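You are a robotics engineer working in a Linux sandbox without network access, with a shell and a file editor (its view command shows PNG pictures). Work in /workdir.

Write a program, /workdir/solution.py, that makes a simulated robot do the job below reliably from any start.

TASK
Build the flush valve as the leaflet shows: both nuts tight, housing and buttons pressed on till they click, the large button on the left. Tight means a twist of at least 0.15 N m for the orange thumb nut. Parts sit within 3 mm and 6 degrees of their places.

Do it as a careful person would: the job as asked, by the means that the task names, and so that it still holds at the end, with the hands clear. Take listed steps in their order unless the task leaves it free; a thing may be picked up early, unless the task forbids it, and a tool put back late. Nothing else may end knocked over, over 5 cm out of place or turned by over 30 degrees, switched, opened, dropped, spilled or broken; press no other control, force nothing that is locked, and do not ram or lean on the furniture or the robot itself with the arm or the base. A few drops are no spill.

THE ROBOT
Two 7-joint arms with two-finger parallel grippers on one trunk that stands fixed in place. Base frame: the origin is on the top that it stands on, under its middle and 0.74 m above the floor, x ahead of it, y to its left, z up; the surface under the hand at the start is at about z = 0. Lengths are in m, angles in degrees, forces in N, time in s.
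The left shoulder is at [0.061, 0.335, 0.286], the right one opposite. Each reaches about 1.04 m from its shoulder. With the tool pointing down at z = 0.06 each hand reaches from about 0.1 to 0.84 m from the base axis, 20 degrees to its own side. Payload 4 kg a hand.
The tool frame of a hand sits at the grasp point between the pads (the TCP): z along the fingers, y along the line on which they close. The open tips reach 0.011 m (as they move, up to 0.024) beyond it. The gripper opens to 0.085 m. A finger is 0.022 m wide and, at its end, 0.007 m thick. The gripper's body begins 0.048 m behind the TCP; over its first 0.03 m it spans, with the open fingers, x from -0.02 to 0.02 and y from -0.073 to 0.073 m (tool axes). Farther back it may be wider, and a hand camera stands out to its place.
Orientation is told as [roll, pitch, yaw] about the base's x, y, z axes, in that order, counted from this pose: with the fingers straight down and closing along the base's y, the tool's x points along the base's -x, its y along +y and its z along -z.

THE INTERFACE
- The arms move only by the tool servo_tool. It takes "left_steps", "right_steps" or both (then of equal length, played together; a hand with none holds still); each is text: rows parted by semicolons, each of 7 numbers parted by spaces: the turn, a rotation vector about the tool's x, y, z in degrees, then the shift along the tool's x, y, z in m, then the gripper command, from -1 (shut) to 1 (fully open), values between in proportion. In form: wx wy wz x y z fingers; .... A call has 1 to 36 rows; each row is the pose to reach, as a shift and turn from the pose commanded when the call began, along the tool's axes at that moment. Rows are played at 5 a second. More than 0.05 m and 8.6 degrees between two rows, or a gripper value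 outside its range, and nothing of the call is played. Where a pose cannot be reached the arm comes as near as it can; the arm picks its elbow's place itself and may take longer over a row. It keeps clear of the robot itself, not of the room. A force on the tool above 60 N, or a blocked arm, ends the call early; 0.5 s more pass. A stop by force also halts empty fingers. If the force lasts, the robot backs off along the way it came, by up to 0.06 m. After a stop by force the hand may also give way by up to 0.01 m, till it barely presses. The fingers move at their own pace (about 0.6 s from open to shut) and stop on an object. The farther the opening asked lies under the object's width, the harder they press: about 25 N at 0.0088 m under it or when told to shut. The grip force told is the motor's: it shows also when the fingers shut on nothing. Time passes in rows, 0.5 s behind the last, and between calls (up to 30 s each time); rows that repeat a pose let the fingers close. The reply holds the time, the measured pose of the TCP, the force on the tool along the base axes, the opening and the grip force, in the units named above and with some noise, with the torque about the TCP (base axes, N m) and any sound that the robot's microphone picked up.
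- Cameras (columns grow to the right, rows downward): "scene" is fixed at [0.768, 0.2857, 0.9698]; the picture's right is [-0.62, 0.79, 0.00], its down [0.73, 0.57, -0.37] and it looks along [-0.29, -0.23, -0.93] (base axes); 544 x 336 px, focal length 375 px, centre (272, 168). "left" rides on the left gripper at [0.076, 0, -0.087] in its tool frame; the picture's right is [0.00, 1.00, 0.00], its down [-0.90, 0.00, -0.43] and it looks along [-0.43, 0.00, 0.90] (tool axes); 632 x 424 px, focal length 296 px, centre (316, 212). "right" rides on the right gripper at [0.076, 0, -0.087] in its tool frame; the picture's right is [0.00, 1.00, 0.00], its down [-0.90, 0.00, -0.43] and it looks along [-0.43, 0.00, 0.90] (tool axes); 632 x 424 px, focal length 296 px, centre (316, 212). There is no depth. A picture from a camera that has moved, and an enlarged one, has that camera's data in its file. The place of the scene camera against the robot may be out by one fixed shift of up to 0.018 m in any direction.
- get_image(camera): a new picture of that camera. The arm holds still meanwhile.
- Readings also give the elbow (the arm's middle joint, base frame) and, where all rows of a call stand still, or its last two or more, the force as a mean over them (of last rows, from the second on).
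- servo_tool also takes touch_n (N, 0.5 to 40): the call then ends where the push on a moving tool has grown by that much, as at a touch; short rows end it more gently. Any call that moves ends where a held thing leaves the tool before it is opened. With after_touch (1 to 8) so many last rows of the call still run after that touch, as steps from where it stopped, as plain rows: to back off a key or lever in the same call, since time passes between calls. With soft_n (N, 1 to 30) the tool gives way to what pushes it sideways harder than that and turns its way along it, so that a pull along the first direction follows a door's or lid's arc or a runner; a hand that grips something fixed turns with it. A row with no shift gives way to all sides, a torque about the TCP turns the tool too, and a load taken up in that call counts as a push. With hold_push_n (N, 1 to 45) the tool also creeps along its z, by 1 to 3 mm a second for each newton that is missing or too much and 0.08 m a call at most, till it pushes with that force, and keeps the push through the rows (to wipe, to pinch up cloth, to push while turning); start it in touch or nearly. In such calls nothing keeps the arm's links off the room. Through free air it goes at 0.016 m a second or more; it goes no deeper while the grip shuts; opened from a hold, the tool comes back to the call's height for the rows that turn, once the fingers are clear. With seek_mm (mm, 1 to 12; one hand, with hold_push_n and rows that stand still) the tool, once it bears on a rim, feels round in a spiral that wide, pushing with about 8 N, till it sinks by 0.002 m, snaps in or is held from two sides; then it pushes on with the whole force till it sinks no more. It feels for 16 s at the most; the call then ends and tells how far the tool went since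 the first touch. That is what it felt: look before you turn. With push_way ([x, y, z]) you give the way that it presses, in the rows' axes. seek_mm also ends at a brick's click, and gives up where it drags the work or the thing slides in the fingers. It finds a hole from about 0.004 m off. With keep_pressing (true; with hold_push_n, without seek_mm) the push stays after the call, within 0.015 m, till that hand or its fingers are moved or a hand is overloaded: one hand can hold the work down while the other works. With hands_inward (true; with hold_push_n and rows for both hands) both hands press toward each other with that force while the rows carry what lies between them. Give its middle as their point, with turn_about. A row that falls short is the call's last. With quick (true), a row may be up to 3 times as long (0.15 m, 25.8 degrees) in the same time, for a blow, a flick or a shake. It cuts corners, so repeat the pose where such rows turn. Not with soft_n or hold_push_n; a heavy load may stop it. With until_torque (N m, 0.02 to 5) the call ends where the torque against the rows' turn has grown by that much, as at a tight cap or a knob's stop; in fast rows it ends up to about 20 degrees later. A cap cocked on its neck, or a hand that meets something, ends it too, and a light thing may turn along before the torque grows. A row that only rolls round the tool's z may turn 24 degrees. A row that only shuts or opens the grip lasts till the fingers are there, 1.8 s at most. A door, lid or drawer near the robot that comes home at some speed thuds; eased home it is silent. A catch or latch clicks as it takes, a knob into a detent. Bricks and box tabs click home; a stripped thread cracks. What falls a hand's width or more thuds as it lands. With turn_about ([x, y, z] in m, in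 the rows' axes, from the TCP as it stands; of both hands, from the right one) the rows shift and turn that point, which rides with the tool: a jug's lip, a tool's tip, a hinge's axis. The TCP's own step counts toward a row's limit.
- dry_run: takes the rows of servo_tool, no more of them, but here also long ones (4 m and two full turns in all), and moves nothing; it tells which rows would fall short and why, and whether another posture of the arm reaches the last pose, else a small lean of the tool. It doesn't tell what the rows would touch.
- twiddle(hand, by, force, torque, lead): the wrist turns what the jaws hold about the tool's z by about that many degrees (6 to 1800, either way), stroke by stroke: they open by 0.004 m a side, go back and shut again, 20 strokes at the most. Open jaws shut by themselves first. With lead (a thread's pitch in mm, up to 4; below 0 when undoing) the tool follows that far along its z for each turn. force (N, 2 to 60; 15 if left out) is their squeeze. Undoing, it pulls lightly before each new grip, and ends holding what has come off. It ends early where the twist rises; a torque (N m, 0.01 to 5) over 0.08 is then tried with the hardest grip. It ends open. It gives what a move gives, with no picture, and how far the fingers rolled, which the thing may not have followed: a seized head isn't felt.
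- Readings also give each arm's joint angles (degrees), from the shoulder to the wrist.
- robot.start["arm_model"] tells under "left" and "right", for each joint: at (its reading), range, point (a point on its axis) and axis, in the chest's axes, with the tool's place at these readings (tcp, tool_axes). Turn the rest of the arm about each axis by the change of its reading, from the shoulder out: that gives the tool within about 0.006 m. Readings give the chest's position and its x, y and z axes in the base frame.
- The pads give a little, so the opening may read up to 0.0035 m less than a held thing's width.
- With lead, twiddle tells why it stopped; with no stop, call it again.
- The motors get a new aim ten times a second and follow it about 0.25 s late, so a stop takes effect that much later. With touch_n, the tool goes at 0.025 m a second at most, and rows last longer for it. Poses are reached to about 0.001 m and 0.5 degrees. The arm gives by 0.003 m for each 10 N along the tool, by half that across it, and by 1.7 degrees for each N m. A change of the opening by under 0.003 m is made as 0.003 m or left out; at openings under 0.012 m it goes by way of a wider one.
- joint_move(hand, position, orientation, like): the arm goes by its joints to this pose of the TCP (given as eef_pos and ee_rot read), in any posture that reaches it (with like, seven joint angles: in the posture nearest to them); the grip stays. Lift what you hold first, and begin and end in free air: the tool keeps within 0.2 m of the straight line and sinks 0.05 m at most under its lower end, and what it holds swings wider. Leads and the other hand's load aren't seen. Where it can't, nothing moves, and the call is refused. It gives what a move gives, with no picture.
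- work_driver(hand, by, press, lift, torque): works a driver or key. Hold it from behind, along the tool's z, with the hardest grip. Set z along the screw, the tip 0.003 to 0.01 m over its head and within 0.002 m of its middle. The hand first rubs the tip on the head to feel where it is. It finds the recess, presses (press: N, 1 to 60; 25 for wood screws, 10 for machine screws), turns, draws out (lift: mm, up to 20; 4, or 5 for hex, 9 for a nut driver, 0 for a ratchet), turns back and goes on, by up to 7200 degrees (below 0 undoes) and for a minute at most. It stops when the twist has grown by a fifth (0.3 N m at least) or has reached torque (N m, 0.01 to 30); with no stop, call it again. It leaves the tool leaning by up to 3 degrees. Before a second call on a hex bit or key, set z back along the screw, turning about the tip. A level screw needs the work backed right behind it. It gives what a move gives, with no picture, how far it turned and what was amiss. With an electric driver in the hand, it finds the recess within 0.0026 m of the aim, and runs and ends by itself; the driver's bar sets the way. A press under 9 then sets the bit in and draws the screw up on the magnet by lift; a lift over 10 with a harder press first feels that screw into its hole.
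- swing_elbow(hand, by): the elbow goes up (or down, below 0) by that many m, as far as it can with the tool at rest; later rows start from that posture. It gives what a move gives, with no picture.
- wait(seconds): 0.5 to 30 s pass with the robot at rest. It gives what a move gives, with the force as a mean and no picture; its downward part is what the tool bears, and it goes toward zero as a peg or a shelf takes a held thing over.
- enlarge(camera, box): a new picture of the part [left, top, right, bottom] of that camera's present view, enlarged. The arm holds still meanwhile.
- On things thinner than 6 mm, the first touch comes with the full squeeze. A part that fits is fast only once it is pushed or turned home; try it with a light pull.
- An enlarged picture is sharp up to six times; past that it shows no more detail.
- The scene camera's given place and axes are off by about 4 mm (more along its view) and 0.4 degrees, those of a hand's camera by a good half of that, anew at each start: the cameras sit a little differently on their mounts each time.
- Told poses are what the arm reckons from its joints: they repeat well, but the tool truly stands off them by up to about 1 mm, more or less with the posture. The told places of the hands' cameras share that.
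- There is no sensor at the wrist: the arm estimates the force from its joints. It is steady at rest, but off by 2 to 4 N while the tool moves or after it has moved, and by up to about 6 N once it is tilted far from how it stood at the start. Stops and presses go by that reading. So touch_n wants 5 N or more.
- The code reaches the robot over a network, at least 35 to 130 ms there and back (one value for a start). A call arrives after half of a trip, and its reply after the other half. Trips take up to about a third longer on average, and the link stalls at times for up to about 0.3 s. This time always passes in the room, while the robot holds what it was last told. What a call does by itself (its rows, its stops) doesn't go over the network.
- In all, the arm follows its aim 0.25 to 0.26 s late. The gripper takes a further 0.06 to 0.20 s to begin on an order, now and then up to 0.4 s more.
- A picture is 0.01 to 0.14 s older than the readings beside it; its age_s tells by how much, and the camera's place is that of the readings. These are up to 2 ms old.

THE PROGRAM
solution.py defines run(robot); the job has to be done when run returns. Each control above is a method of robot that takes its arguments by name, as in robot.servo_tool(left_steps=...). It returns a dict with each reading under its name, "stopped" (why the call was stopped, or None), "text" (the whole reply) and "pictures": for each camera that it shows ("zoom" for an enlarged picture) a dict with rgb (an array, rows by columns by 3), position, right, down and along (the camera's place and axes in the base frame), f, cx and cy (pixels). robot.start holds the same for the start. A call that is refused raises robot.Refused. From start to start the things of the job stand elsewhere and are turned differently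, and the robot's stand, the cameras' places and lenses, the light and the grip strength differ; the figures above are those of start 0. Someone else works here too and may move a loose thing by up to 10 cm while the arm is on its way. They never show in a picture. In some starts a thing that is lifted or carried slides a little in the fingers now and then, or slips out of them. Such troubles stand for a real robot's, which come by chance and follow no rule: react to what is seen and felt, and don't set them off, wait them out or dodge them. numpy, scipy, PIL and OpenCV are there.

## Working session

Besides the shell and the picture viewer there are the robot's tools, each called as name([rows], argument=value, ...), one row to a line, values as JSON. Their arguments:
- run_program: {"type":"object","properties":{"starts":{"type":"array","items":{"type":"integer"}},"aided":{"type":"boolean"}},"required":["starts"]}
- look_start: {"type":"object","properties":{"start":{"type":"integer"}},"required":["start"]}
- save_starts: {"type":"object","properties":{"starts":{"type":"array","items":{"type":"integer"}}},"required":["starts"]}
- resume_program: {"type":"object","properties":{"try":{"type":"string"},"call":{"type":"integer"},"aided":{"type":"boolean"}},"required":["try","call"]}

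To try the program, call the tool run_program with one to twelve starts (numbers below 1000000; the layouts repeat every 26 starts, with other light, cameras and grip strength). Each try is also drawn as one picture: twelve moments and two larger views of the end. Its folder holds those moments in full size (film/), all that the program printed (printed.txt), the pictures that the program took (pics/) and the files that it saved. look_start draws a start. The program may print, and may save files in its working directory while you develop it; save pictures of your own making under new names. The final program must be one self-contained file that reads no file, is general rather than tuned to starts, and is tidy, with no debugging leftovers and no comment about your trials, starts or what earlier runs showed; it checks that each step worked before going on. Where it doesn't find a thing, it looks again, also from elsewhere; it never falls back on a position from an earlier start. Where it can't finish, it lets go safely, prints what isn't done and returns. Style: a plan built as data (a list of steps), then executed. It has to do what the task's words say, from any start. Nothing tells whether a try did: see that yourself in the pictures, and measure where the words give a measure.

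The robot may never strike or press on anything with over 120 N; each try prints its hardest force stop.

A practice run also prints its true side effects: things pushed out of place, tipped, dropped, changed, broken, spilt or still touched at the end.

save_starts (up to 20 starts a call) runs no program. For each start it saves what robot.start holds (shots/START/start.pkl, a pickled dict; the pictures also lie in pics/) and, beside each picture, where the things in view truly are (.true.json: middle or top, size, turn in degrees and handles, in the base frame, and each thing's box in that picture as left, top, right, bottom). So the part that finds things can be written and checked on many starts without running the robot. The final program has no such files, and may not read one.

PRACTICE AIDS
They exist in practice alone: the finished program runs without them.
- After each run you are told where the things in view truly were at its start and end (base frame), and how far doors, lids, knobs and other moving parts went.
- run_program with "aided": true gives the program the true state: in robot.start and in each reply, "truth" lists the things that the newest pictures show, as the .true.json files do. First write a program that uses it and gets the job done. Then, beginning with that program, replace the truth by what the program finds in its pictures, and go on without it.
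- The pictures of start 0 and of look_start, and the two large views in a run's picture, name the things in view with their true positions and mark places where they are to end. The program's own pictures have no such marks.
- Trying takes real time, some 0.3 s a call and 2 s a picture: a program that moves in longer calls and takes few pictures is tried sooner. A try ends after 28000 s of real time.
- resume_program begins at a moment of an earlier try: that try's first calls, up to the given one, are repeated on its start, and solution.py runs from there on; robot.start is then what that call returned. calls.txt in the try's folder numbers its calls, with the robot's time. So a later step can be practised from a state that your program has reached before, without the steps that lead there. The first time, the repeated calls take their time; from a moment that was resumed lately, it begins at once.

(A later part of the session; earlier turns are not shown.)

View /workdir/pics/mont0.png

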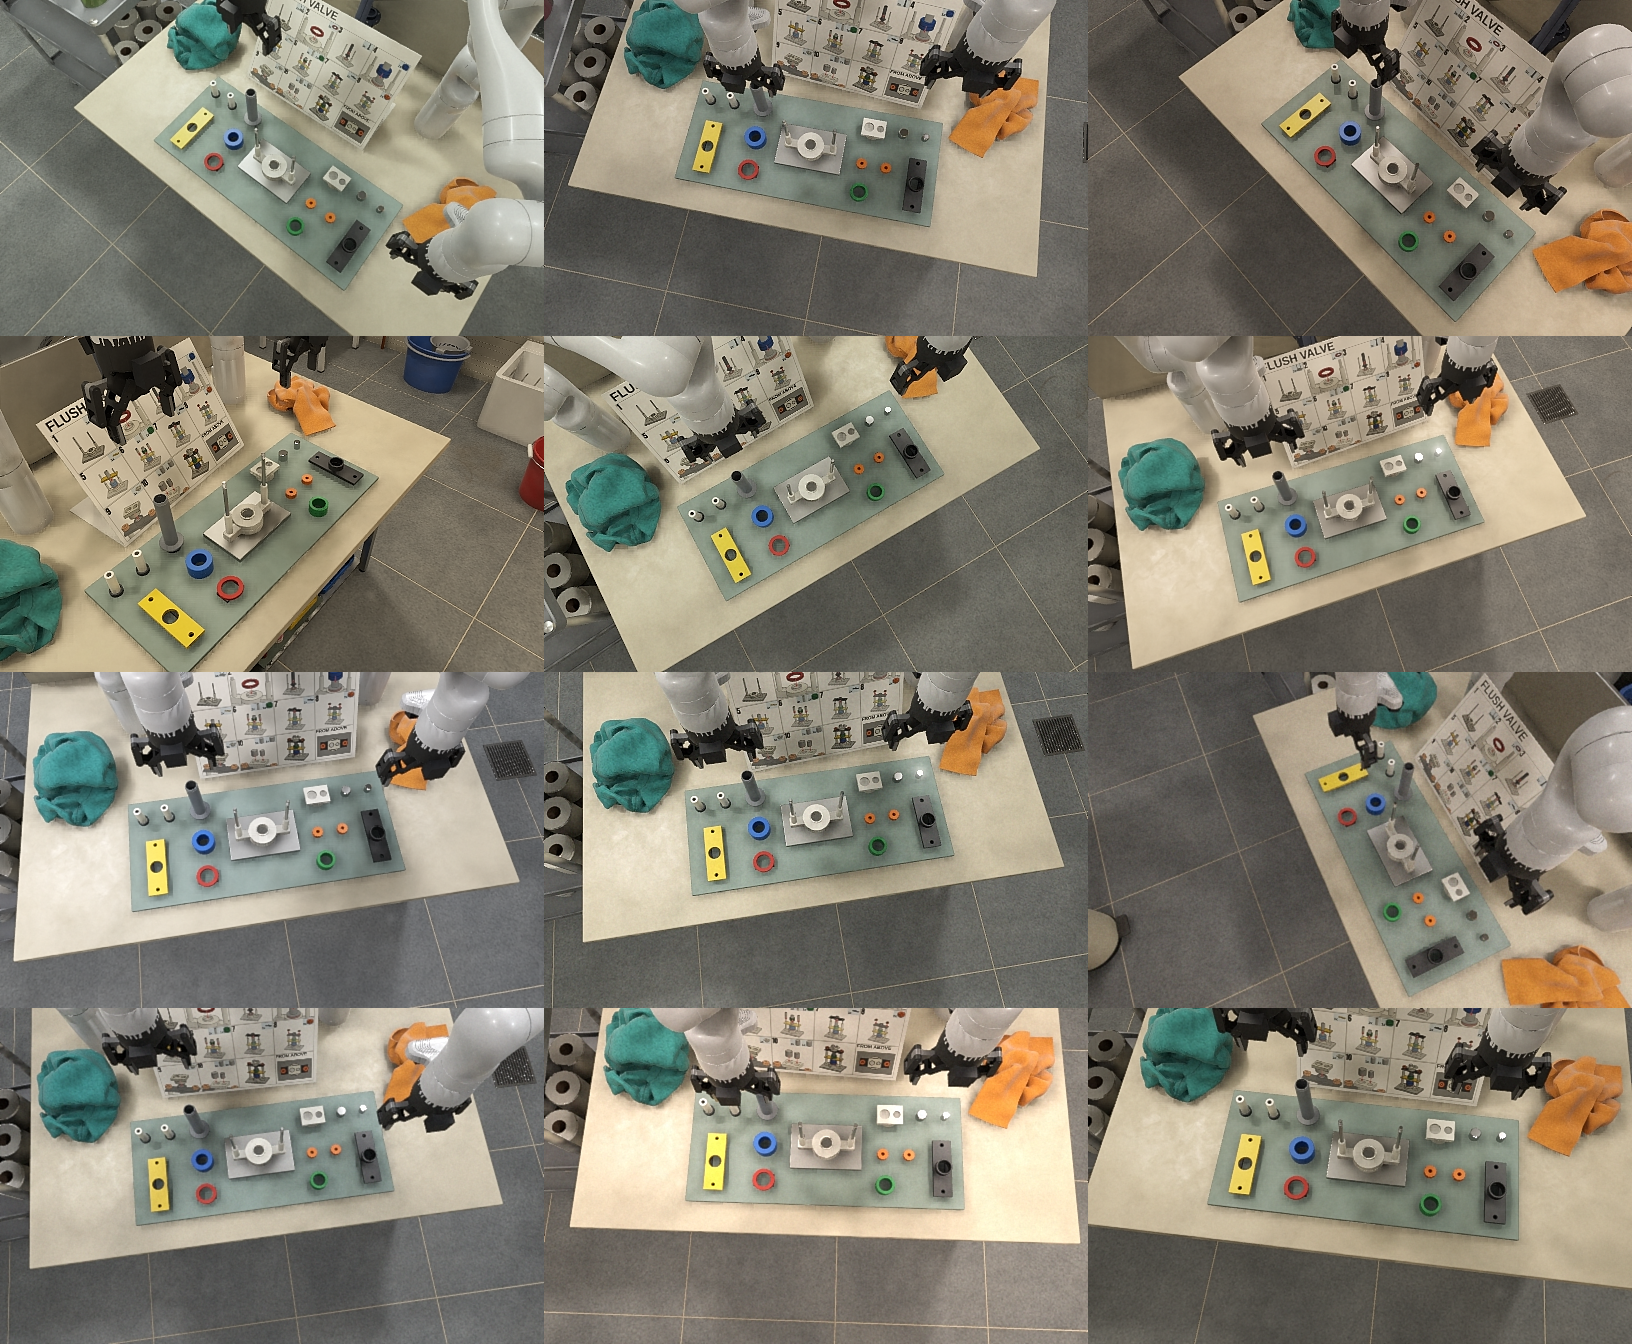

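```bash
cd /workdir; mkdir -p dev; cat > dev/base.py <<'E'
import numpy as np, cv2, pickle
from scipy.spatial.transform import Rotation as Rot
R0=np.diag([-1.,1,-1])
def rmat(rpy): return Rot.from_euler('xyz',rpy,degrees=True).as_matrix()@R0
class Arm:
    def __init__(s,robot,name):
        s.r=robot;s.n=name;s.last=robot.start
        s.p=np.array(robot.start[name+'_eef_pos']);s.R=rmat(robot.start[name+'_ee_rot']);s.g=1
    def rows(s,p,R,step=0.04,rstep=7.5,g=None):
        g=s.g if g is None else g
        d=s.R.T@(np.array(p)-s.p); w=Rot.from_matrix(s.R.T@R).as_rotvec(degrees=True)
        n=int(max(1,np.ceil(np.linalg.norm(d)/step),np.ceil(np.linalg.norm(w)/rstep)))
        return n,d,w,g
    def go(s,p,rpy=(0,0,0),g=None,step=0.04,**kw):
        R=rmat(rpy)
        while True:
            n,d,w,g=s.rows(p,R,step,g=g)
            m=min(n,36)
            rows=';'.join(' '.join(f'{v:.5f}' for v in [*(w*k/n),*(d*k/n),g]) for k in range(1,m+1))
            r=s.r.servo_tool(**{s.n+'_steps':rows},**kw)
            s.p=s.p+s.R@d*m/n; s.R=s.R@Rot.from_rotvec(w*m/n,degrees=True).as_matrix(); s.g=g
            if r['stopped']:
                s.p=np.array(r[s.n+'_eef_pos']);s.R=rmat(r[s.n+'_ee_rot'])
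                print('STOP',r['stopped']);break
            if m==n:break
        s.last=r
        print(s.n,np.round(p,4),rpy,'->',r[s.n+'_eef_pos'],r[s.n+'_ee_rot'],r[s.n+'_wrist_force'],r[s.n+'_grip_width'],r[s.n+'_joint angles'],list(r.get('pictures',{})))
        return r
E
cat dev/base.py > solution.py; cat >> solution.py <<'E'
def run(robot):
    L=Arm(robot,'left');R=Arm(robot,'right')
    r=L.go([0.45,0.45,0.33]); print(r['text'])
    R.go([0.45,-0.45,0.33])
    r=robot.get_image(camera='scene'); print(r['text'], r.keys())
    R.go([0.5,-0.25,0.33],(0,0,90))
    R.go([0.45,-0.03,0.30],(0,25,180))
    robot.get_image(camera='right')
    for box in [(0,0,316,212),(316,0,632,212),(100,50,530,330)]:
        r=robot.enlarge(camera='right',box=list(box)); print(r['text'])
        print({k:(v if k!='rgb' else v.shape) for k,v in r['pictures']['zoom'].items()})
E
```

```text
(no output)
```

run_program(starts=[3], aided=true)

```text
start 3: the program ran to its end; ended at 9 s after 9 calls; force stops 0; side effects: none; picture: runs/004_start3/film.png
truly, at the start (base frame, m): red valve seal middle [0.545, -0.18, 0.022], turned 90.0 degrees; grey overflow tube middle [0.375, -0.18, 0.085], turned 90.0 degrees; large blue float middle [0.46, -0.18, 0.025], turned 90.0 degrees; small green float middle [0.55, 0.105, 0.022], turned 90.0 degrees; yellow guide bridge middle [0.505, -0.297, 0.022], turned 180.0 degrees; black top bridge middle [0.505, 0.24, 0.03], turned 180.0 degrees; white spacer sleeve middle [0.375, -0.26, 0.04], turned 90.0 degrees; white spacer sleeve middle [0.375, -0.325, 0.04], turned 90.0 degrees; orange thumb nut middle [0.475, 0.1, 0.018], turned 90.0 degrees; orange thumb nut middle [0.475, 0.162, 0.018], turned 90.0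 degrees; white button housing middle [0.38, 0.115, 0.024], turned 90.0 degrees; large chrome button middle [0.375, 0.193, 0.021], turned 90.0 degrees; small chrome button middle [0.375, 0.251, 0.021], turned 90.0 degrees; valve seat middle [0.46, -0.035, 0.099], turned 90.0 degrees; flush valve kit board middle [0.46, -0.035, 0.012], turned 90.0 degrees; valve leaflet middle [0.179, -0.043, 0.133], turned 95.0 degrees
truly, at the end (base frame, m): red valve seal middle [0.545, -0.18, 0.022], turned 90.0 degrees; grey overflow tube middle [0.375, -0.18, 0.085], turned 90.0 degrees; large blue float middle [0.46, -0.18, 0.025], turned 90.0 degrees; small green float middle [0.55, 0.105, 0.022], turned 90.0 degrees; yellow guide bridge middle [0.505, -0.297, 0.022], turned 180.0 degrees; black top bridge middle [0.505, 0.24, 0.03], turned 180.0 degrees; white spacer sleeve middle [0.375, -0.26, 0.04], turned 90.0 degrees; white spacer sleeve middle [0.375, -0.325, 0.04], turned 90.0 degrees; orange thumb nut middle [0.475, 0.1, 0.018], turned 90.0 degrees; orange thumb nut middle [0.475, 0.162, 0.018], turned 90.0 degrees; white button housing middle [0.38, 0.115, 0.024], turned 90.0 degrees; large chrome button middle [0.375, 0.193, 0.021], turned 90.0 degrees; small chrome button middle [0.375, 0.251, 0.021], turned 90.0 degrees; orange towel middle [0.258, 0.419, 0.023], its own corners [[0.282, 0.464, 0.003], [0.149, 0.535, 0.011], [0.145, 0.469, 0.025], [0.395, 0.408, 0.003]], 26% lying open; teal work t-shirt middle [0.239, -0.494, 0.046], its own corners (two of the hem, then the upper outer ends) [[0.196, -0.592, 0.002], [0.214, -0.56, 0.001], [0.279, -0.59, 0.031], [0.264, -0.59, 0.004]], the middle of its top edge [0.261, -0.435, 0.079], 12% lying open; valve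 seat middle [0.46, -0.035, 0.099], turned 90.0 degrees
left [0.45 0.45 0.33] (0, 0, 0) -> [0.4505, 0.4508, 0.3298] [-0.1, -0.1, 0.0] [-0.7, -0.6, -0.1] 0.0853 [-59.7, 24.8, -64.0, 85.1, 22.2, 83.9, 175.5] []
time: 2.2
left_eef_pos: [0.4505, 0.4508, 0.3298]
left_ee_rot: [-0.1, -0.1, 0.0]
left_wrist_force: [-0.7, -0.6, -0.1]
left_wrist_torque: [0.3, -0.08, 0.2]
left_grip_width: 0.0853
left_grasp_force: 0.0
left_joint angles: [-59.7, 24.8, -64.0, 85.1, 22.2, 83.9, 175.5]
left_elbow: [0.1389, 0.4829, 0.67]
right_eef_pos: [0.4161, -0.1954, 0.3633]
right_ee_rot: [0.1, -0.1, 0.0]
right_wrist_force: [-0.1, 0.0, 0.1]
right_wrist_torque: [-0.01, -0.02, 0.01]
right_grip_width: 0.0853
right_grasp_force: 0.1
right_joint angles: [-28.9, 21.6, -71.6, 84.6, 20.5, 88.3, 137.9]
right_elbow: [0.186, -0.4111, 0.679]
left joints allow a turn about the tool's z of: [30.0, -360.0]
chest position: [0.0, -0.0, 0.2859]
chest axes: [[1.0, 0.0001, 0.0], [-0.0001, 1.0, 0.0], [0.0, 0.0, 1.0]]
right [ 0.45 -0.45  0.33] (0, 0, 0) -> [0.45, -0.4485, 0.3293] [0.0, -0.1, 0.0] [0.7, -2.3, -0.4] 0.0853 [-64.0, 32.0, -78.9, 85.3, 31.4, 88.0, 165.9] []
taken dict_keys(['stopped', 'text', 'taken', 'truth', 'pictures'])
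right [ 0.5  -0.25  0.33] (0, 0, 90) -> [0.4794, -0.3271, 0.3297] [0.1, -0.2, 54.9] [-0.3, -1.4, -0.1] 0.0853 [-37.8, 62.0, -117.7, 83.2, 61.7, 117.4, 175.3] []
right [ 0.45 -0.03  0.3 ] (0, 25, 180) -> [0.4797, -0.3248, 0.3291] [-0.4, 0.0, 55.4] [0.0, -1.6, -1.3] 0.0853 [-37.5, 61.8, -117.5, 83.6, 62.0, 117.3, 175.4] []
2.00 times; it has an f, cx and cy of its own
{'position': array([ 0.4361, -0.387 ,  0.4166]), 'right': array([-0.8227,  0.5684, -0.0054]), 'down': array([0.5109, 0.7437, 0.4311]), 'along': array([ 0.2491,  0.3519, -0.9023]), 'f': 592.7, 'cx': 632.0, 'cy': 424.0, 'age_s': 0.022, 'rgb': (424, 632, 3)}
2.00 times; it has an f, cx and cy of its own
{'position': array([ 0.4361, -0.387 ,  0.4166]), 'right': array([-0.8227,  0.5685, -0.0053]), 'down': array([0.511 , 0.7436, 0.4312]), 'along': array([ 0.249 ,  0.352 , -0.9022]), 'f': 592.7, 'cx': 0.0, 'cy': 424.0, 'age_s': 0.032, 'rgb': (424, 632, 3)}
1.47 times; it has an f, cx and cy of its own
{'position': array([ 0.4361, -0.387 ,  0.4166]), 'right': array([-0.8227,  0.5685, -0.0052]), 'down': array([0.5111, 0.7435, 0.4313]), 'along': array([ 0.249 ,  0.352 , -0.9022]), 'f': 435.6, 'cx': 317.5, 'cy': 244.3, 'age_s': 0.022, 'rgb': (424, 632, 3)}
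```

```bash
cd /workdir; cat dev/base.py > solution.py; cat >> solution.py <<'E'
def run(robot):
    L=Arm(robot,'left');R=Arm(robot,'right')
    r=L.go([0.45,0.40,0.33])
    R.go([0.5,-0.2,0.33],(0,0,-90))
    R.go([0.42,-0.04,0.30],(0,-25,-179))
    robot.get_image(camera='right')
    for box in [(130,80,330,214),(300,80,500,214),(130,190,330,324),(300,190,500,324)]:
        r=robot.enlarge(camera='right',box=list(box)); print(r['text'])
E
```

```text
(no output)
```

run_program(starts=[3])

```text
start 3: the program ran to its end; ended at 10 s after 8 calls; force stops 0; side effects: none; picture: runs/005_start3/film.png
truly, at the start (base frame, m): red valve seal middle [0.545, -0.18, 0.022], turned 90.0 degrees; grey overflow tube middle [0.375, -0.18, 0.085], turned 90.0 degrees; large blue float middle [0.46, -0.18, 0.025], turned 90.0 degrees; small green float middle [0.55, 0.105, 0.022], turned 90.0 degrees; yellow guide bridge middle [0.505, -0.297, 0.022], turned 180.0 degrees; black top bridge middle [0.505, 0.24, 0.03], turned 180.0 degrees; white spacer sleeve middle [0.375, -0.26, 0.04], turned 90.0 degrees; white spacer sleeve middle [0.375, -0.325, 0.04], turned 90.0 degrees; orange thumb nut middle [0.475, 0.1, 0.018], turned 90.0 degrees; orange thumb nut middle [0.475, 0.162, 0.018], turned 90.0 degrees; white button housing middle [0.38, 0.115, 0.024], turned 90.0 degrees; large chrome button middle [0.375, 0.193, 0.021], turned 90.0 degrees; small chrome button middle [0.375, 0.251, 0.021], turned 90.0 degrees; valve seat middle [0.46, -0.035, 0.099], turned 90.0 degrees; flush valve kit board middle [0.46, -0.035, 0.012], turned 90.0 degrees; valve leaflet middle [0.179, -0.043, 0.133], turned 95.0 degrees
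truly, at the end (base frame, m): red valve seal middle [0.545, -0.18, 0.022], turned 90.0 degrees; grey overflow tube middle [0.375, -0.18, 0.085], turned 90.0 degrees; large blue float middle [0.46, -0.18, 0.025], turned 90.0 degrees; small green float middle [0.55, 0.105, 0.022], turned 90.0 degrees; yellow guide bridge middle [0.505, -0.297, 0.022], turned 180.0 degrees; black top bridge middle [0.505, 0.24, 0.03], turned 180.0 degrees; white spacer sleeve middle [0.375, -0.26, 0.04], turned 90.0 degrees; white spacer sleeve middle [0.375, -0.325, 0.04], turned 90.0 degrees; orange thumb nut middle [0.475, 0.1, 0.018], turned 90.0 degrees; orange thumb nut middle [0.475, 0.162, 0.018], turned 90.0 degrees; white button housing middle [0.38, 0.115, 0.024], turned 90.0 degrees; large chrome button middle [0.375, 0.193, 0.021], turned 90.0 degrees; small chrome button middle [0.375, 0.251, 0.021], turned 90.0 degrees; valve seat middle [0.46, -0.035, 0.099], turned 90.0 degrees; flush valve kit board middle [0.46, -0.035, 0.012], turned 90.0 degrees; valve leaflet middle [0.179, -0.043, 0.133], turned 95.0 degrees
left [0.45 0.4  0.33] (0, 0, 0) -> [0.4504, 0.3988, 0.3291] [0.0, 0.0, 0.0] [-0.2, 1.1, 0.8] 0.0853 [-48.0, 18.7, -52.1, 87.5, 14.9, 81.0, 175.1] []
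right [ 0.5  -0.2   0.33] (0, 0, -90) -> [0.5006, -0.1996, 0.3299] [-0.4, 0.1, -90.0] [-0.6, -0.2, 0.1] 0.0853 [-9.4, 26.0, -41.8, 75.4, 16.8, 85.1, 59.1] []
right [ 0.42 -0.04  0.3 ] (0, -25, -179) -> [0.4204, -0.0399, 0.3002] [0.1, -24.9, -178.9] [-1.5, -1.7, 0.3] 0.0853 [20.9, 39.9, -21.6, 58.0, -1.8, 104.0, -39.2] []
3.16 times; it has an f, cx and cy of its own
3.16 times; it has an f, cx and cy of its own
3.16 times; it has an f, cx and cy of its own
3.16 times; it has an f, cx and cy of its own
```

```bash
cd /workdir; ls runs/005_start3 runs/005_start3/pics; cat runs/005_start3/calls.txt | cut -c1-200
```

```text
runs/005_start3:
calls.txt
film
film.png
pics
printed.txt
solution.py

runs/005_start3/pics:
000_left.json
000_left.png
000_right.json
000_right.png
000_scene.json
000_scene.png
005_right.json
005_right.png
006_zoom.json
006_zoom.png
007_zoom.json
007_zoom.png
008_zoom.json
008_zoom.png
009_zoom.json
009_zoom.png
1 2.6 s servo_tool
2 5.8 s servo_tool
3 9.1 s servo_tool
4 9.2 s get_image
5 9.3 s enlarge
6 9.4 s enlarge
7 9.5 s enlarge
8 9.7 s enlarge
```

View /workdir/runs/005_start3/pics/005_right.png

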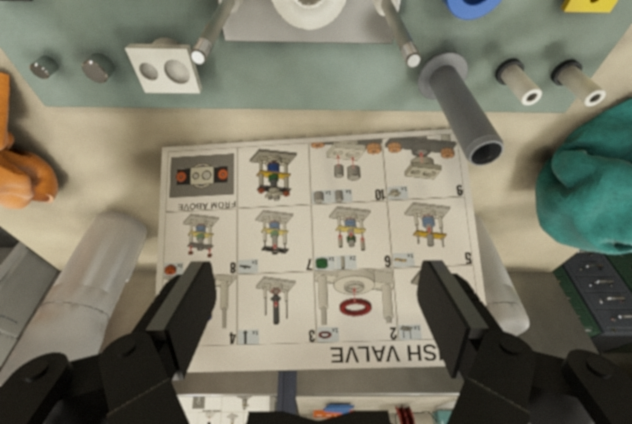

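```bash
cd /workdir; cat dev/base.py > solution.py; cat >> solution.py <<'E'
def run(robot):
    L=Arm(robot,'left');R=Arm(robot,'right')
    r=L.go([0.45,0.40,0.33])
    R.go([0.5,-0.2,0.33],(0,0,-90))
    R.go([0.38,-0.04,0.36],(0,-30,-175))
    p=robot.get_image(camera='right')['pictures']['right']
    for r_ in range(3):
      for c in range(2):
        b=[170+c*140,70+r_*65,170+c*140+155,70+r_*65+104]
        r=robot.enlarge(camera='right',box=b)
E
```

```text
(no output)
```

run_program(starts=[3], aided=true)

```text
start 3: the program ran to its end; ended at 10 s after 10 calls; force stops 0; side effects: none; picture: runs/006_start3/film.png
truly, at the start (base frame, m): red valve seal middle [0.545, -0.18, 0.022], turned 90.0 degrees; grey overflow tube middle [0.375, -0.18, 0.085], turned 90.0 degrees; large blue float middle [0.46, -0.18, 0.025], turned 90.0 degrees; small green float middle [0.55, 0.105, 0.022], turned 90.0 degrees; yellow guide bridge middle [0.505, -0.297, 0.022], turned 180.0 degrees; black top bridge middle [0.505, 0.24, 0.03], turned 180.0 degrees; white spacer sleeve middle [0.375, -0.26, 0.04], turned 90.0 degrees; white spacer sleeve middle [0.375, -0.325, 0.04], turned 90.0 degrees; orange thumb nut middle [0.475, 0.1, 0.018], turned 90.0 degrees; orange thumb nut middle [0.475, 0.162, 0.018], turned 90.0 degrees; white button housing middle [0.38, 0.115, 0.024], turned 90.0 degrees; large chrome button middle [0.375, 0.193, 0.021], turned 90.0 degrees; small chrome button middle [0.375, 0.251, 0.021], turned 90.0 degrees; valve seat middle [0.46, -0.035, 0.099], turned 90.0 degrees; flush valve kit board middle [0.46, -0.035, 0.012], turned 90.0 degrees; valve leaflet middle [0.179, -0.043, 0.133], turned 95.0 degrees
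truly, at the end (base frame, m): red valve seal middle [0.545, -0.18, 0.022], turned 90.0 degrees; grey overflow tube middle [0.375, -0.18, 0.085], turned 90.0 degrees; large blue float middle [0.46, -0.18, 0.025], turned 90.0 degrees; small green float middle [0.55, 0.105, 0.022], turned 90.0 degrees; yellow guide bridge middle [0.505, -0.297, 0.022], turned 180.0 degrees; black top bridge middle [0.505, 0.24, 0.03], turned 180.0 degrees; white spacer sleeve middle [0.375, -0.26, 0.04], turned 90.0 degrees; white spacer sleeve middle [0.375, -0.325, 0.04], turned 90.0 degrees; orange thumb nut middle [0.475, 0.1, 0.018], turned 90.0 degrees; orange thumb nut middle [0.475, 0.162, 0.018], turned 90.0 degrees; white button housing middle [0.38, 0.115, 0.024], turned 90.0 degrees; large chrome button middle [0.375, 0.193, 0.021], turned 90.0 degrees; small chrome button middle [0.375, 0.251, 0.021], turned 90.0 degrees; valve leaflet middle [0.179, -0.043, 0.133], turned 95.0 degrees; valve seat middle [0.46, -0.035, 0.099], turned 90.0 degrees; orange towel middle [0.258, 0.419, 0.023], its own corners [[0.282, 0.464, 0.003], [0.149, 0.535, 0.011], [0.145, 0.469, 0.025], [0.395, 0.408, 0.003]], 26% lying open
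left [0.45 0.4  0.33] (0, 0, 0) -> [0.4498, 0.399, 0.3298] [0.0, 0.0, 0.0] [-0.4, 0.4, 0.3] 0.0853 [-48.0, 18.5, -51.9, 87.5, 14.7, 81.1, 175.3] []
right [ 0.5  -0.2   0.33] (0, 0, -90) -> [0.4997, -0.1995, 0.3304] [-0.3, 0.2, -90.1] [-0.5, -0.1, 0.0] 0.0853 [-9.6, 25.8, -41.9, 75.6, 16.6, 84.9, 59.1] []
right [ 0.38 -0.04  0.36] (0, -30, -175) -> [0.3797, -0.0396, 0.36] [0.0, -29.9, -175.1] [-0.5, -1.1, 0.1] 0.0853 [22.7, 38.0, -22.8, 52.8, -4.9, 115.2, -40.2] []
```

```bash
cd /workdir; ls runs/006_start3/pics
```

```text
000_left.json
000_left.png
000_right.json
000_right.png
000_scene.json
000_scene.png
005_right.json
005_right.png
006_zoom.json
006_zoom.png
007_zoom.json
007_zoom.png
008_zoom.json
008_zoom.png
009_zoom.json
009_zoom.png
010_zoom.json
010_zoom.png
011_zoom.json
011_zoom.png
```

View /workdir/runs/006_start3/pics/005_right.png

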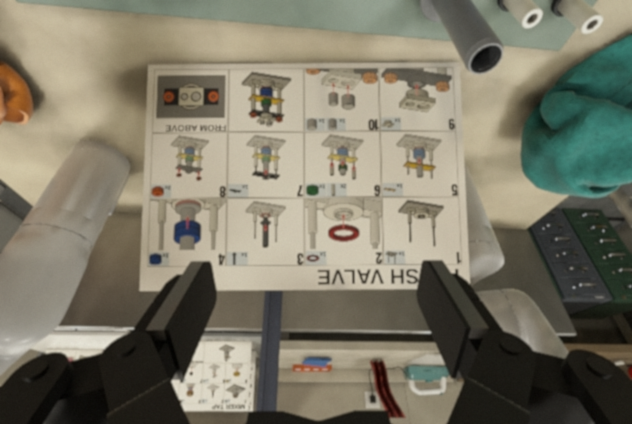

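```bash
cd /workdir; python3 -c "
import cv2,numpy as np
I=[cv2.imread(f'runs/006_start3/pics/{k:03d}_zoom.png') for k in range(6,12)]
M=np.vstack([np.hstack(I[2*r:2*r+2]) for r in range(3)])
cv2.imwrite('pics/leaf.png',M[::-1,::-1])
"
```

```text
(no output)
```

View /workdir/pics/leaf.png

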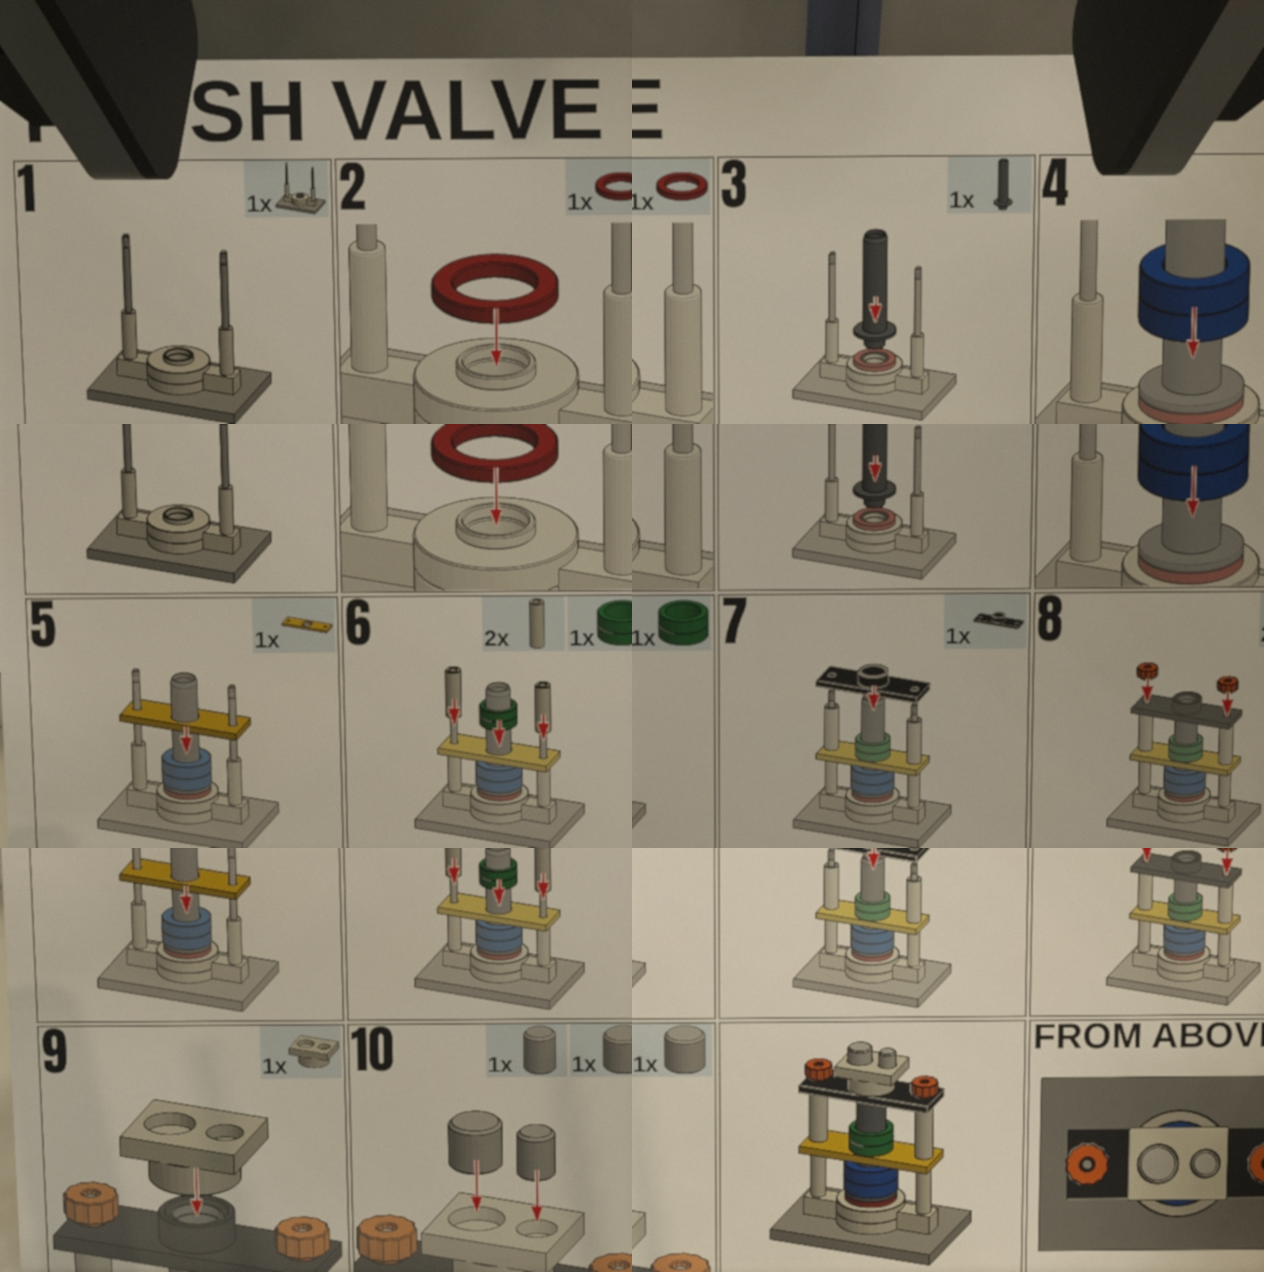

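View /workdir/runs/006_start3/film.png

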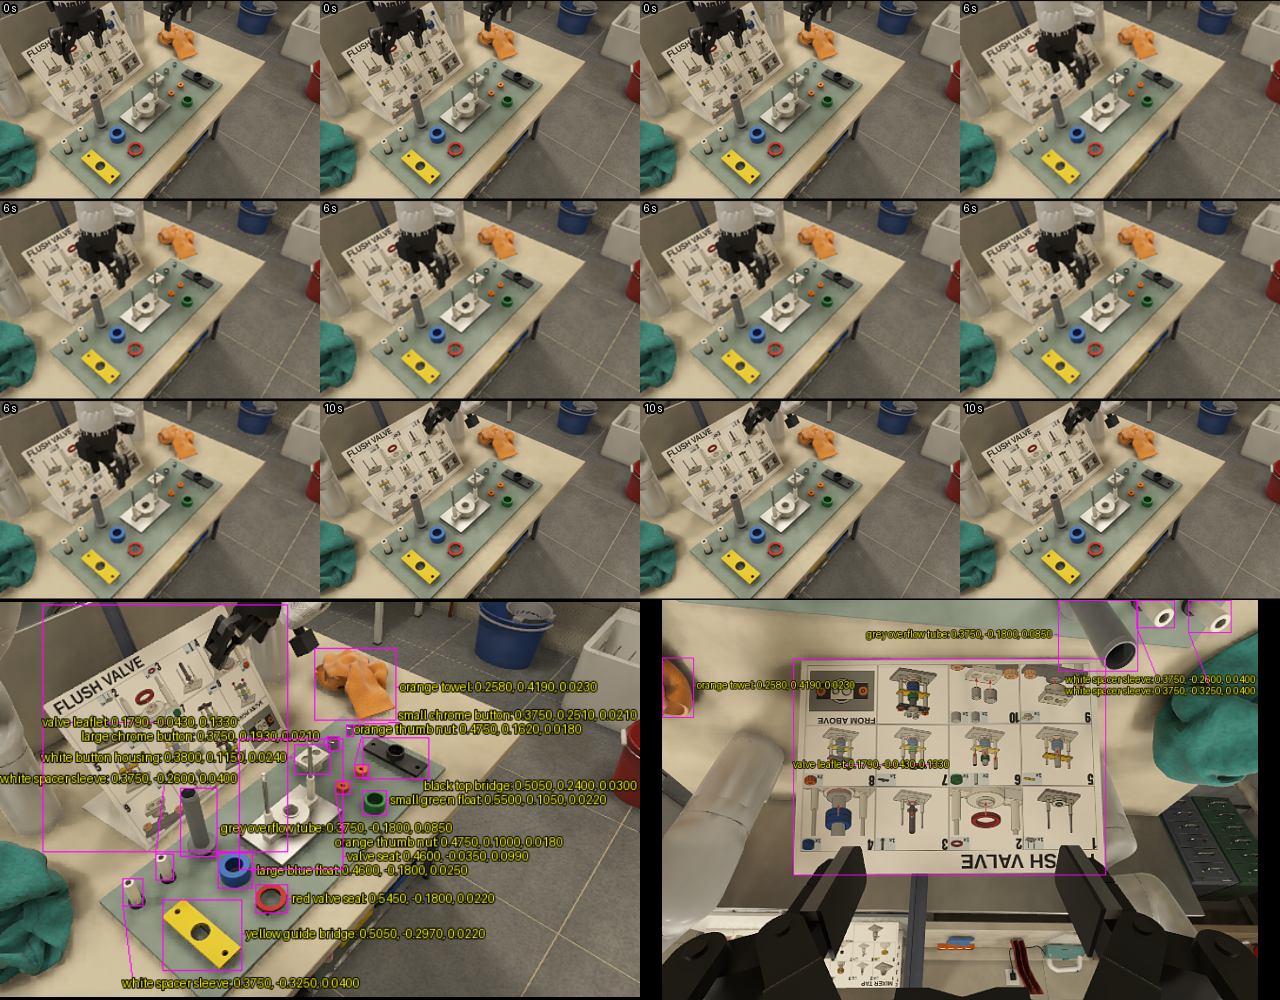

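```bash
cd /workdir; ls runs/006_start3/film; python3 -c "
import json
for t in json.load(open('shots/1/pics/000_scene.true.json'))['things']: print(t)
" | tail -4; cat runs/006_start3/pics/005_right.json
```

```text
00_0s.png
01_0s.png
02_0s.png
03_6s.png
04_6s.png
05_6s.png
06_6s.png
07_6s.png
08_6s.png
09_10s.png
10_10s.png
11_10s.png
{'name': 'small chrome button', 'centre': [0.375, 0.251, 0.021], 'size': [0.017, 0.017, 0.022], 'yaw': 90.0, 'tilt': 0, 'foot_top_z': [0.01, 0.032], 'box': [377, 133, 386, 142]}
{'name': 'valve seat', 'centre': [0.46, -0.035, 0.099], 'size': [0.17, 0.11, 0.178], 'yaw': 90.0, 'tilt': 0, 'foot_top_z': [0.01, 0.188], 'box': [230, 120, 303, 176]}
{'name': 'flush valve kit board', 'centre': [0.46, -0.035, 0.012], 'size': [0.66, 0.28, 0.024], 'yaw': 90.0, 'tilt': 0, 'foot_top_z': [0.0, 0.024], 'box': [131, 81, 399, 227]}
{'name': 'valve leaflet', 'centre': [0.178, 0.03, 0.133], 'size': [0.42, 0.193, 0.265], 'yaw': 86.0, 'tilt': 0, 'foot_top_z': [0.0, 0.265], 'box': [228, 0, 420, 109]}
{"position": [0.4882, -0.0302, 0.3986], "right": [0.086, -0.9963, -0.0005], "down": [-0.5669, -0.0493, 0.8223], "along": [-0.8193, -0.0704, -0.569], "f": 296.3, "cx": 316.0, "cy": 212.0, "age_s": 0.049}
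```

```bash
cd /workdir; python3 -c "
import pickle
for s in range(26):
    st=pickle.load(open(f'shots/{s}/start.pkl','rb')); print(s,st['left_joint angles'],st['right_joint angles'],st['left_ee_rot'])
"
cat dev/base.py > solution.py; cat >> solution.py <<'E'
def shot(robot,A,pt,zoom=2.5):
    p=robot.get_image(camera=A.n)['pictures'][A.n]
    return p
def view(robot,A,pt,yaw,d=0.17,pitch=0,zoom=None):
    R=rmat((0,pitch,yaw)); cam=np.array([0.076,0,-0.087]); al=np.array([-0.43,0,0.903])
    p=np.array(pt)-R@(cam+d*al)
    A.go(p,(0,pitch,yaw))
    robot.get_image(camera=A.n)
    if zoom:
        w,h=316/zoom,212/zoom
        robot.enlarge(camera=A.n,box=[int(316-w),int(212-h),int(316+w),int(212+h)])
def run(robot):
    L=Arm(robot,'left');R=Arm(robot,'right')
    L.go([0.45,0.40,0.35],(0,0,90))
    R.go([0.5,-0.2,0.35],(0,0,-90))
    y=-0.035
    for yaw in (-90,-179):
        view(robot,R,[0.46,y,0.10],yaw,0.26,zoom=2)
    view(robot,R,[0.46,y,0.10],-179,0.27,pitch=-20,zoom=1.6)
    view(robot,R,[0.46,y,0.10],-179,0.27,pitch=25,zoom=2.5)
    R.go([0.5,-0.2,0.3],(0,0,-179))
    view(robot,R,[0.50,y-0.145,0.03],-179,0.3,zoom=3)
    view(robot,R,[0.375,y-0.145,0.08],-179,0.27,pitch=-20,zoom=2)
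    view(robot,R,[0.375,y-0.26,0.04],-179,0.27,pitch=-20,zoom=3)
    view(robot,R,[0.50,y-0.24,0.02],-179,0.3,pitch=-25,zoom=2.5)
    R.go([0.45,-0.35,0.3],(0,0,-179))
    L.go([0.45,0.2,0.35],(0,0,179))
    view(robot,L,[0.38,y+0.15,0.03],179,0.28,pitch=-20,zoom=5)
    view(robot,L,[0.375,y+0.26,0.02],179,0.26,pitch=-20,zoom=5)
    view(robot,L,[0.505,y+0.275,0.03],179,0.24,pitch=-20,zoom=3)
    view(robot,L,[0.50,y+0.16,0.02],179,0.26,pitch=-20,zoom=4)
E
```

```text
0 [14.1, 30.4, 47.4, 82.2, -22.5, 77.1, -145.7] [27.0, 12.9, -16.0, 83.8, 3.5, 83.8, 137.0] [0.0, 0.0, 0.0]
1 [-38.9, 26.6, -86.8, 87.5, 26.5, 90.8, 132.9] [-5.2, 20.4, -40.5, 94.6, 14.1, 70.1, 141.6] [0.0, 0.0, 0.0]
2 [-2.2, 16.7, -34.5, 89.5, 9.6, 76.7, 146.4] [-7.9, 19.3, -44.5, 88.7, 13.7, 77.7, 142.0] [-0.1, 0.0, 0.2]
3 [-8.3, 17.4, -40.0, 95.7, 11.8, 71.1, 145.8] [-28.9, 21.7, -71.6, 84.5, 20.5, 88.3, 137.9] [0.0, 0.0, 0.0]
4 [-54.3, 31.7, -86.5, 93.5, 31.8, 85.1, 145.4] [33.6, 15.6, -10.9, 84.0, 2.9, 80.7, 135.5] [0.0, -0.1, 0.0]
5 [-6.2, 12.3, -32.9, 91.3, 6.7, 78.5, 152.6] [-10.6, 16.8, -45.8, 83.2, 11.8, 85.0, 145.2] [0.0, 0.1, 0.0]
6 [-33.0, 38.5, -76.1, 90.0, 37.8, 81.3, 133.8] [-8.7, 18.3, -44.9, 87.0, 13.0, 80.1, 143.0] [0.1, -0.2, 0.1]
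7 [-16.8, 24.0, -60.9, 87.2, 21.0, 81.2, 134.8] [-17.7, 15.4, -49.5, 90.6, 12.0, 79.2, 146.9] [0.0, 0.0, 0.0]
8 [-3.3, 15.0, -35.8, 81.0, 8.8, 86.8, 148.0] [-19.3, 32.7, -57.0, 84.9, 27.6, 77.4, 140.5] [0.1, -0.1, -0.1]
9 [36.4, 30.4, 65.4, 83.2, -27.6, 83.8, -151.0] [22.6, 11.5, -19.3, 87.7, 3.9, 81.4, 138.1] [0.0, 0.0, -0.1]
10 [-24.9, 16.5, -56.2, 96.0, 14.1, 75.0, 146.1] [0.5, 21.2, -35.5, 92.9, 13.0, 70.1, 141.4] [-0.1, -0.1, 0.0]
11 [8.4, 17.4, -24.0, 87.2, 7.2, 76.9, 147.0] [-30.3, 22.1, -71.5, 89.7, 21.1, 83.4, 137.6] [0.0, 0.1, 0.0]
12 [8.4, 4.7, -25.8, 94.0, 2.1, 81.8, 145.5] [-9.0, 17.7, -45.0, 85.2, 12.6, 82.2, 143.5] [0.0, 0.0, 0.1]
13 [-20.5, 21.9, -44.5, 84.8, 15.5, 79.5, 155.4] [-5.5, 19.8, -42.4, 89.1, 13.6, 76.4, 141.6] [0.0, -0.1, 0.0]
14 [-3.9, 7.6, -23.7, 93.2, 3.1, 79.9, 159.8] [-30.3, 34.1, -68.2, 89.2, 32.0, 78.6, 139.0] [0.0, 0.0, 0.0]
15 [-37.1, 29.1, -84.5, 94.9, 29.4, 83.0, 129.5] [-24.6, 33.1, -62.0, 87.2, 29.7, 77.5, 139.8] [0.1, -0.2, -0.1]
16 [25.4, 31.5, 53.8, 78.8, -25.2, 82.1, -152.4] [15.2, 21.7, -23.1, 79.1, 8.4, 80.9, 141.8] [0.0, 0.0, 0.0]
17 [-22.7, 23.0, -49.3, 82.6, 17.4, 82.3, 153.4] [1.0, 21.1, -35.7, 91.2, 12.9, 71.8, 141.5] [0.0, 0.0, 0.0]
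18 [-8.2, 13.3, -34.7, 96.5, 7.9, 72.7, 151.9] [-15.8, 15.5, -49.6, 83.9, 11.8, 85.7, 146.3] [0.0, 0.0, 0.0]
19 [43.5, 30.0, 75.5, 93.0, -29.5, 80.2, -144.6] [7.6, 23.9, -33.0, 86.3, 13.3, 73.6, 137.9] [0.0, 0.0, 0.0]
20 [-5.7, 13.2, -31.7, 96.9, 7.2, 71.9, 152.4] [-30.2, 22.2, -71.4, 89.7, 21.1, 83.3, 137.5] [0.0, 0.0, 0.0]
21 [-12.2, 19.2, -48.5, 90.8, 14.7, 76.6, 141.9] [-0.7, 18.8, -37.6, 83.2, 11.4, 81.9, 142.9] [0.0, 0.0, 0.0]
22 [-12.9, 21.3, -36.6, 80.4, 12.6, 82.4, 156.5] [6.0, 22.6, -33.0, 87.0, 12.5, 74.1, 139.5] [0.0, 0.0, 0.0]
23 [-53.8, 35.2, -93.3, 89.3, 35.3, 92.4, 141.4] [26.3, 13.7, -16.9, 89.0, 4.0, 77.9, 136.5] [0.0, -0.2, 0.0]
24 [-25.0, 22.3, -66.7, 88.9, 20.6, 82.4, 137.1] [-8.4, 18.4, -44.7, 86.6, 13.0, 80.3, 142.9] [0.0, 0.0, 0.0]
25 [-8.7, 16.7, -39.1, 97.2, 11.1, 69.9, 147.0] [-20.6, 30.0, -57.7, 80.6, 25.3, 82.8, 143.4] [0.0, 0.0, -0.1]
```

run_program(starts=[1], aided=true)

```text
start 1: the program ran to its end; ended at 35 s after 41 calls; force stops 0; side effects: none; picture: runs/007_start1/film.png
truly, at the start (base frame, m): red valve seal middle [0.545, -0.18, 0.022], turned 90.0 degrees; grey overflow tube middle [0.375, -0.18, 0.085], turned 90.0 degrees; large blue float middle [0.46, -0.18, 0.025], turned 90.0 degrees; small green float middle [0.55, 0.105, 0.022], turned 90.0 degrees; yellow guide bridge middle [0.505, -0.297, 0.022], turned 180.0 degrees; black top bridge middle [0.505, 0.24, 0.03], turned 180.0 degrees; white spacer sleeve middle [0.375, -0.26, 0.04], turned 90.0 degrees; white spacer sleeve middle [0.375, -0.325, 0.04], turned 90.0 degrees; orange thumb nut middle [0.475, 0.1, 0.018], turned 90.0 degrees; orange thumb nut middle [0.475, 0.162, 0.018], turned 90.0 degrees; white button housing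 middle [0.38, 0.115, 0.024], turned 90.0 degrees; large chrome button middle [0.375, 0.193, 0.021], turned 90.0 degrees; small chrome button middle [0.375, 0.251, 0.021], turned 90.0 degrees; valve seat middle [0.46, -0.035, 0.099], turned 90.0 degrees; flush valve kit board middle [0.46, -0.035, 0.012], turned 90.0 degrees; valve leaflet middle [0.178, 0.03, 0.133], turned 86.0 degrees
truly, at the end (base frame, m): red valve seal middle [0.545, -0.18, 0.022], turned 90.0 degrees; grey overflow tube middle [0.375, -0.18, 0.085], turned 90.0 degrees; large blue float middle [0.46, -0.18, 0.025], turned 90.0 degrees; small green float middle [0.55, 0.105, 0.022], turned 90.0 degrees; yellow guide bridge middle [0.505, -0.297, 0.022], turned 180.0 degrees; black top bridge middle [0.505, 0.24, 0.03], turned 180.0 degrees; white spacer sleeve middle [0.375, -0.26, 0.04], turned 90.0 degrees; white spacer sleeve middle [0.375, -0.325, 0.04], turned 90.0 degrees; orange thumb nut middle [0.475, 0.1, 0.018], turned 90.0 degrees; orange thumb nut middle [0.475, 0.162, 0.018], turned 90.0 degrees; white button housing middle [0.38, 0.115, 0.024], turned 90.0 degrees; large chrome button middle [0.375, 0.193, 0.021], turned 90.0 degrees; small chrome button middle [0.375, 0.251, 0.021], turned 90.0 degrees; valve seat middle [0.46, -0.035, 0.099], turned 90.0 degrees; flush valve kit board middle [0.46, -0.035, 0.012], turned 90.0 degrees; teal work t-shirt middle [0.239, -0.494, 0.046], its own corners (two of the hem, then the upper outer ends) [[0.196, -0.592, 0.002], [0.214, -0.56, 0.001], [0.279, -0.59, 0.031], [0.264, -0.59, 0.004]], the middle of its top edge [0.261, -0.435, 0.079], 12% lying open
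-1.8] 0.0851 [3.4, 21.7, -20.1, 72.9, 7.2, 86.6, 67.5] []
right [0.46   0.0008 0.2478] (0, 0, -90) -> [0.4604, 0.0017, 0.2477] [0.0, 0.0, -90.0] [-0.6, -0.7, -1.9] 0.0851 [27.3, 33.1, -21.5, 74.4, 12.0, 74.7, 41.3] []
right [ 0.4958 -0.0344  0.2478] (0, 0, -179) -> [0.4961, -0.034, 0.2479] [0.1, -0.2, -179.0] [-1.7, -0.4, -0.6] 0.0851 [33.9, 32.3, -0.2, 73.2, 0.0, 74.7, -33.0] []
right [ 0.5513 -0.0334  0.2336] (0, -20, -179) -> [0.552, -0.0331, 0.2342] [0.2, -20.1, -179.0] [-0.9, 0.5, -0.6] 0.0851 [26.0, 57.6, -2.1, 30.0, -7.4, 110.5, -27.9] []
right [ 0.4301 -0.0355  0.2591] (0, 25, -179) -> [0.4298, -0.0355, 0.2593] [0.0, 25.0, -179.0] [-0.2, 0.0, -0.4] 0.0851 [55.3, 14.1, 6.0, 105.2, 23.9, 46.3, -63.2] []
right [ 0.5 -0.2  0.3] (0, 0, -179) -> [0.5004, -0.2002, 0.2995] [-0.2, -0.1, -178.9] [0.7, -0.2, -1.8] 0.0851 [16.6, 21.2, 0.7, 81.4, -0.4, 77.4, -14.8] []
right [ 0.553  -0.1791  0.2139] (0, 0, -179) -> [0.5537, -0.1784, 0.2135] [0.0, -0.3, -178.9] [-0.4, 0.2, -1.1] 0.0851 [17.3, 32.5, 0.7, 79.5, -0.5, 68.3, -15.4] []
right [ 0.4663 -0.1784  0.2136] (0, -20, -179) -> [0.467, -0.1781, 0.2146] [0.0, -19.8, -179.0] [-0.4, 0.7, -1.0] 0.0851 [15.9, 35.6, -1.2, 77.3, -4.6, 86.1, -14.9] []
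right [ 0.4663 -0.2934  0.1736] (0, -20, -179) -> [0.4666, -0.2934, 0.1731] [-0.2, -20.1, -179.0] [-0.2, -0.1, -1.0] 0.0851 [4.6, 35.7, 0.9, 85.7, -1.7, 78.7, -2.2] []
right [ 0.6257 -0.2728  0.1643] (0, -25, -179) -> [0.6258, -0.273, 0.1646] [0.0, -24.8, -178.9] [-0.5, 0.4, -0.7] 0.0851 [5.2, 65.8, 1.9, 26.5, -3.1, 112.5, -3.5] []
right [ 0.45 -0.35  0.3 ] (0, 0, -179) -> [0.4509, -0.3501, 0.3006] [0.2, -0.1, -178.8] [0.6, -0.5, 0.3] 0.0851 [-1.5, 12.3, 1.8, 93.8, -0.1, 74.0, 4.4] []
left [0.45 0.2  0.35] (0, 0, 179) -> [0.4502, 0.1998, 0.35] [-0.3, -0.2, 179.1] [-0.5, 0.3, 2.0] 0.0851 [-11.3, 18.3, -42.0, 81.5, 12.3, 85.1, -29.4] []
left [0.4784 0.1133 0.1707] (0, -20, 179) -> [0.4784, 0.1135, 0.1702] [-0.3, -20.0, 179.1] [-0.1, 1.4, 2.6] 0.0851 [4.6, 47.9, -36.7, 71.8, 15.6, 84.8, -38.1] []
left [0.4592 0.2235 0.1466] (0, -20, 179) -> [0.4586, 0.2239, 0.1464] [0.0, -19.8, 179.0] [1.1, -0.6, 0.8] 0.0851 [-9.4, 43.7, -37.3, 86.3, 17.7, 76.8, -29.8] []
left [0.5749 0.2388 0.1426] (0, -20, 179) -> [0.5747, 0.2388, 0.1427] [0.0, -20.3, 179.0] [0.7, -0.5, 0.6] 0.0851 [-4.9, 56.9, -34.1, 56.8, 21.4, 92.4, -22.3] []
left [0.5842 0.1235 0.1466] (0, -20, 179) -> [0.5846, 0.1244, 0.1476] [-0.1, -20.1, 179.0] [0.8, -2.1, 1.5] 0.0851 [8.2, 61.7, -32.5, 43.7, 18.9, 97.8, -29.1] []
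```

```bash
cd /workdir; ls runs/007_start1/pics/*.png | xargs -n1 basename | tr '\n' ' '; cat > dev/m.py <<'E'
import sys,cv2,numpy as np,glob
# usage: m.py out cols scale files...
out,cols,sc=sys.argv[1],int(sys.argv[2]),float(sys.argv[3])
I=[]
for f in sys.argv[4:]:
    im=cv2.resize(cv2.imread(f),(int(632*sc),int(424*sc)),interpolation=cv2.INTER_AREA)
    cv2.putText(im,f.split('/')[-1][:-4],(3,12),0,0.45,(255,0,255),1); I.append(im)
while len(I)%cols: I.append(I[0]*0)
cv2.imwrite(out,np.vstack([np.hstack(I[i:i+cols]) for i in range(0,len(I),cols)]))
E
Z=(runs/007_start1/pics/*zoom.png); python3 dev/m.py pics/a.png 2 1 ${Z[@]:0:6}; python3 dev/m.py pics/b.png 2 1 ${Z[@]:6:6}
```

```text
000_left.png 000_right.png 000_scene.png 005_right.png 006_zoom.png 008_right.png 010_zoom.png 012_right.png 013_zoom.png 015_right.png 016_zoom.png 020_right.png 021_zoom.png 023_right.png 024_zoom.png 026_right.png 027_zoom.png 030_right.png 031_zoom.png 036_left.png 037_zoom.png 039_left.png 040_zoom.png 042_left.png 043_zoom.png 046_left.png 047_zoom.png 
```

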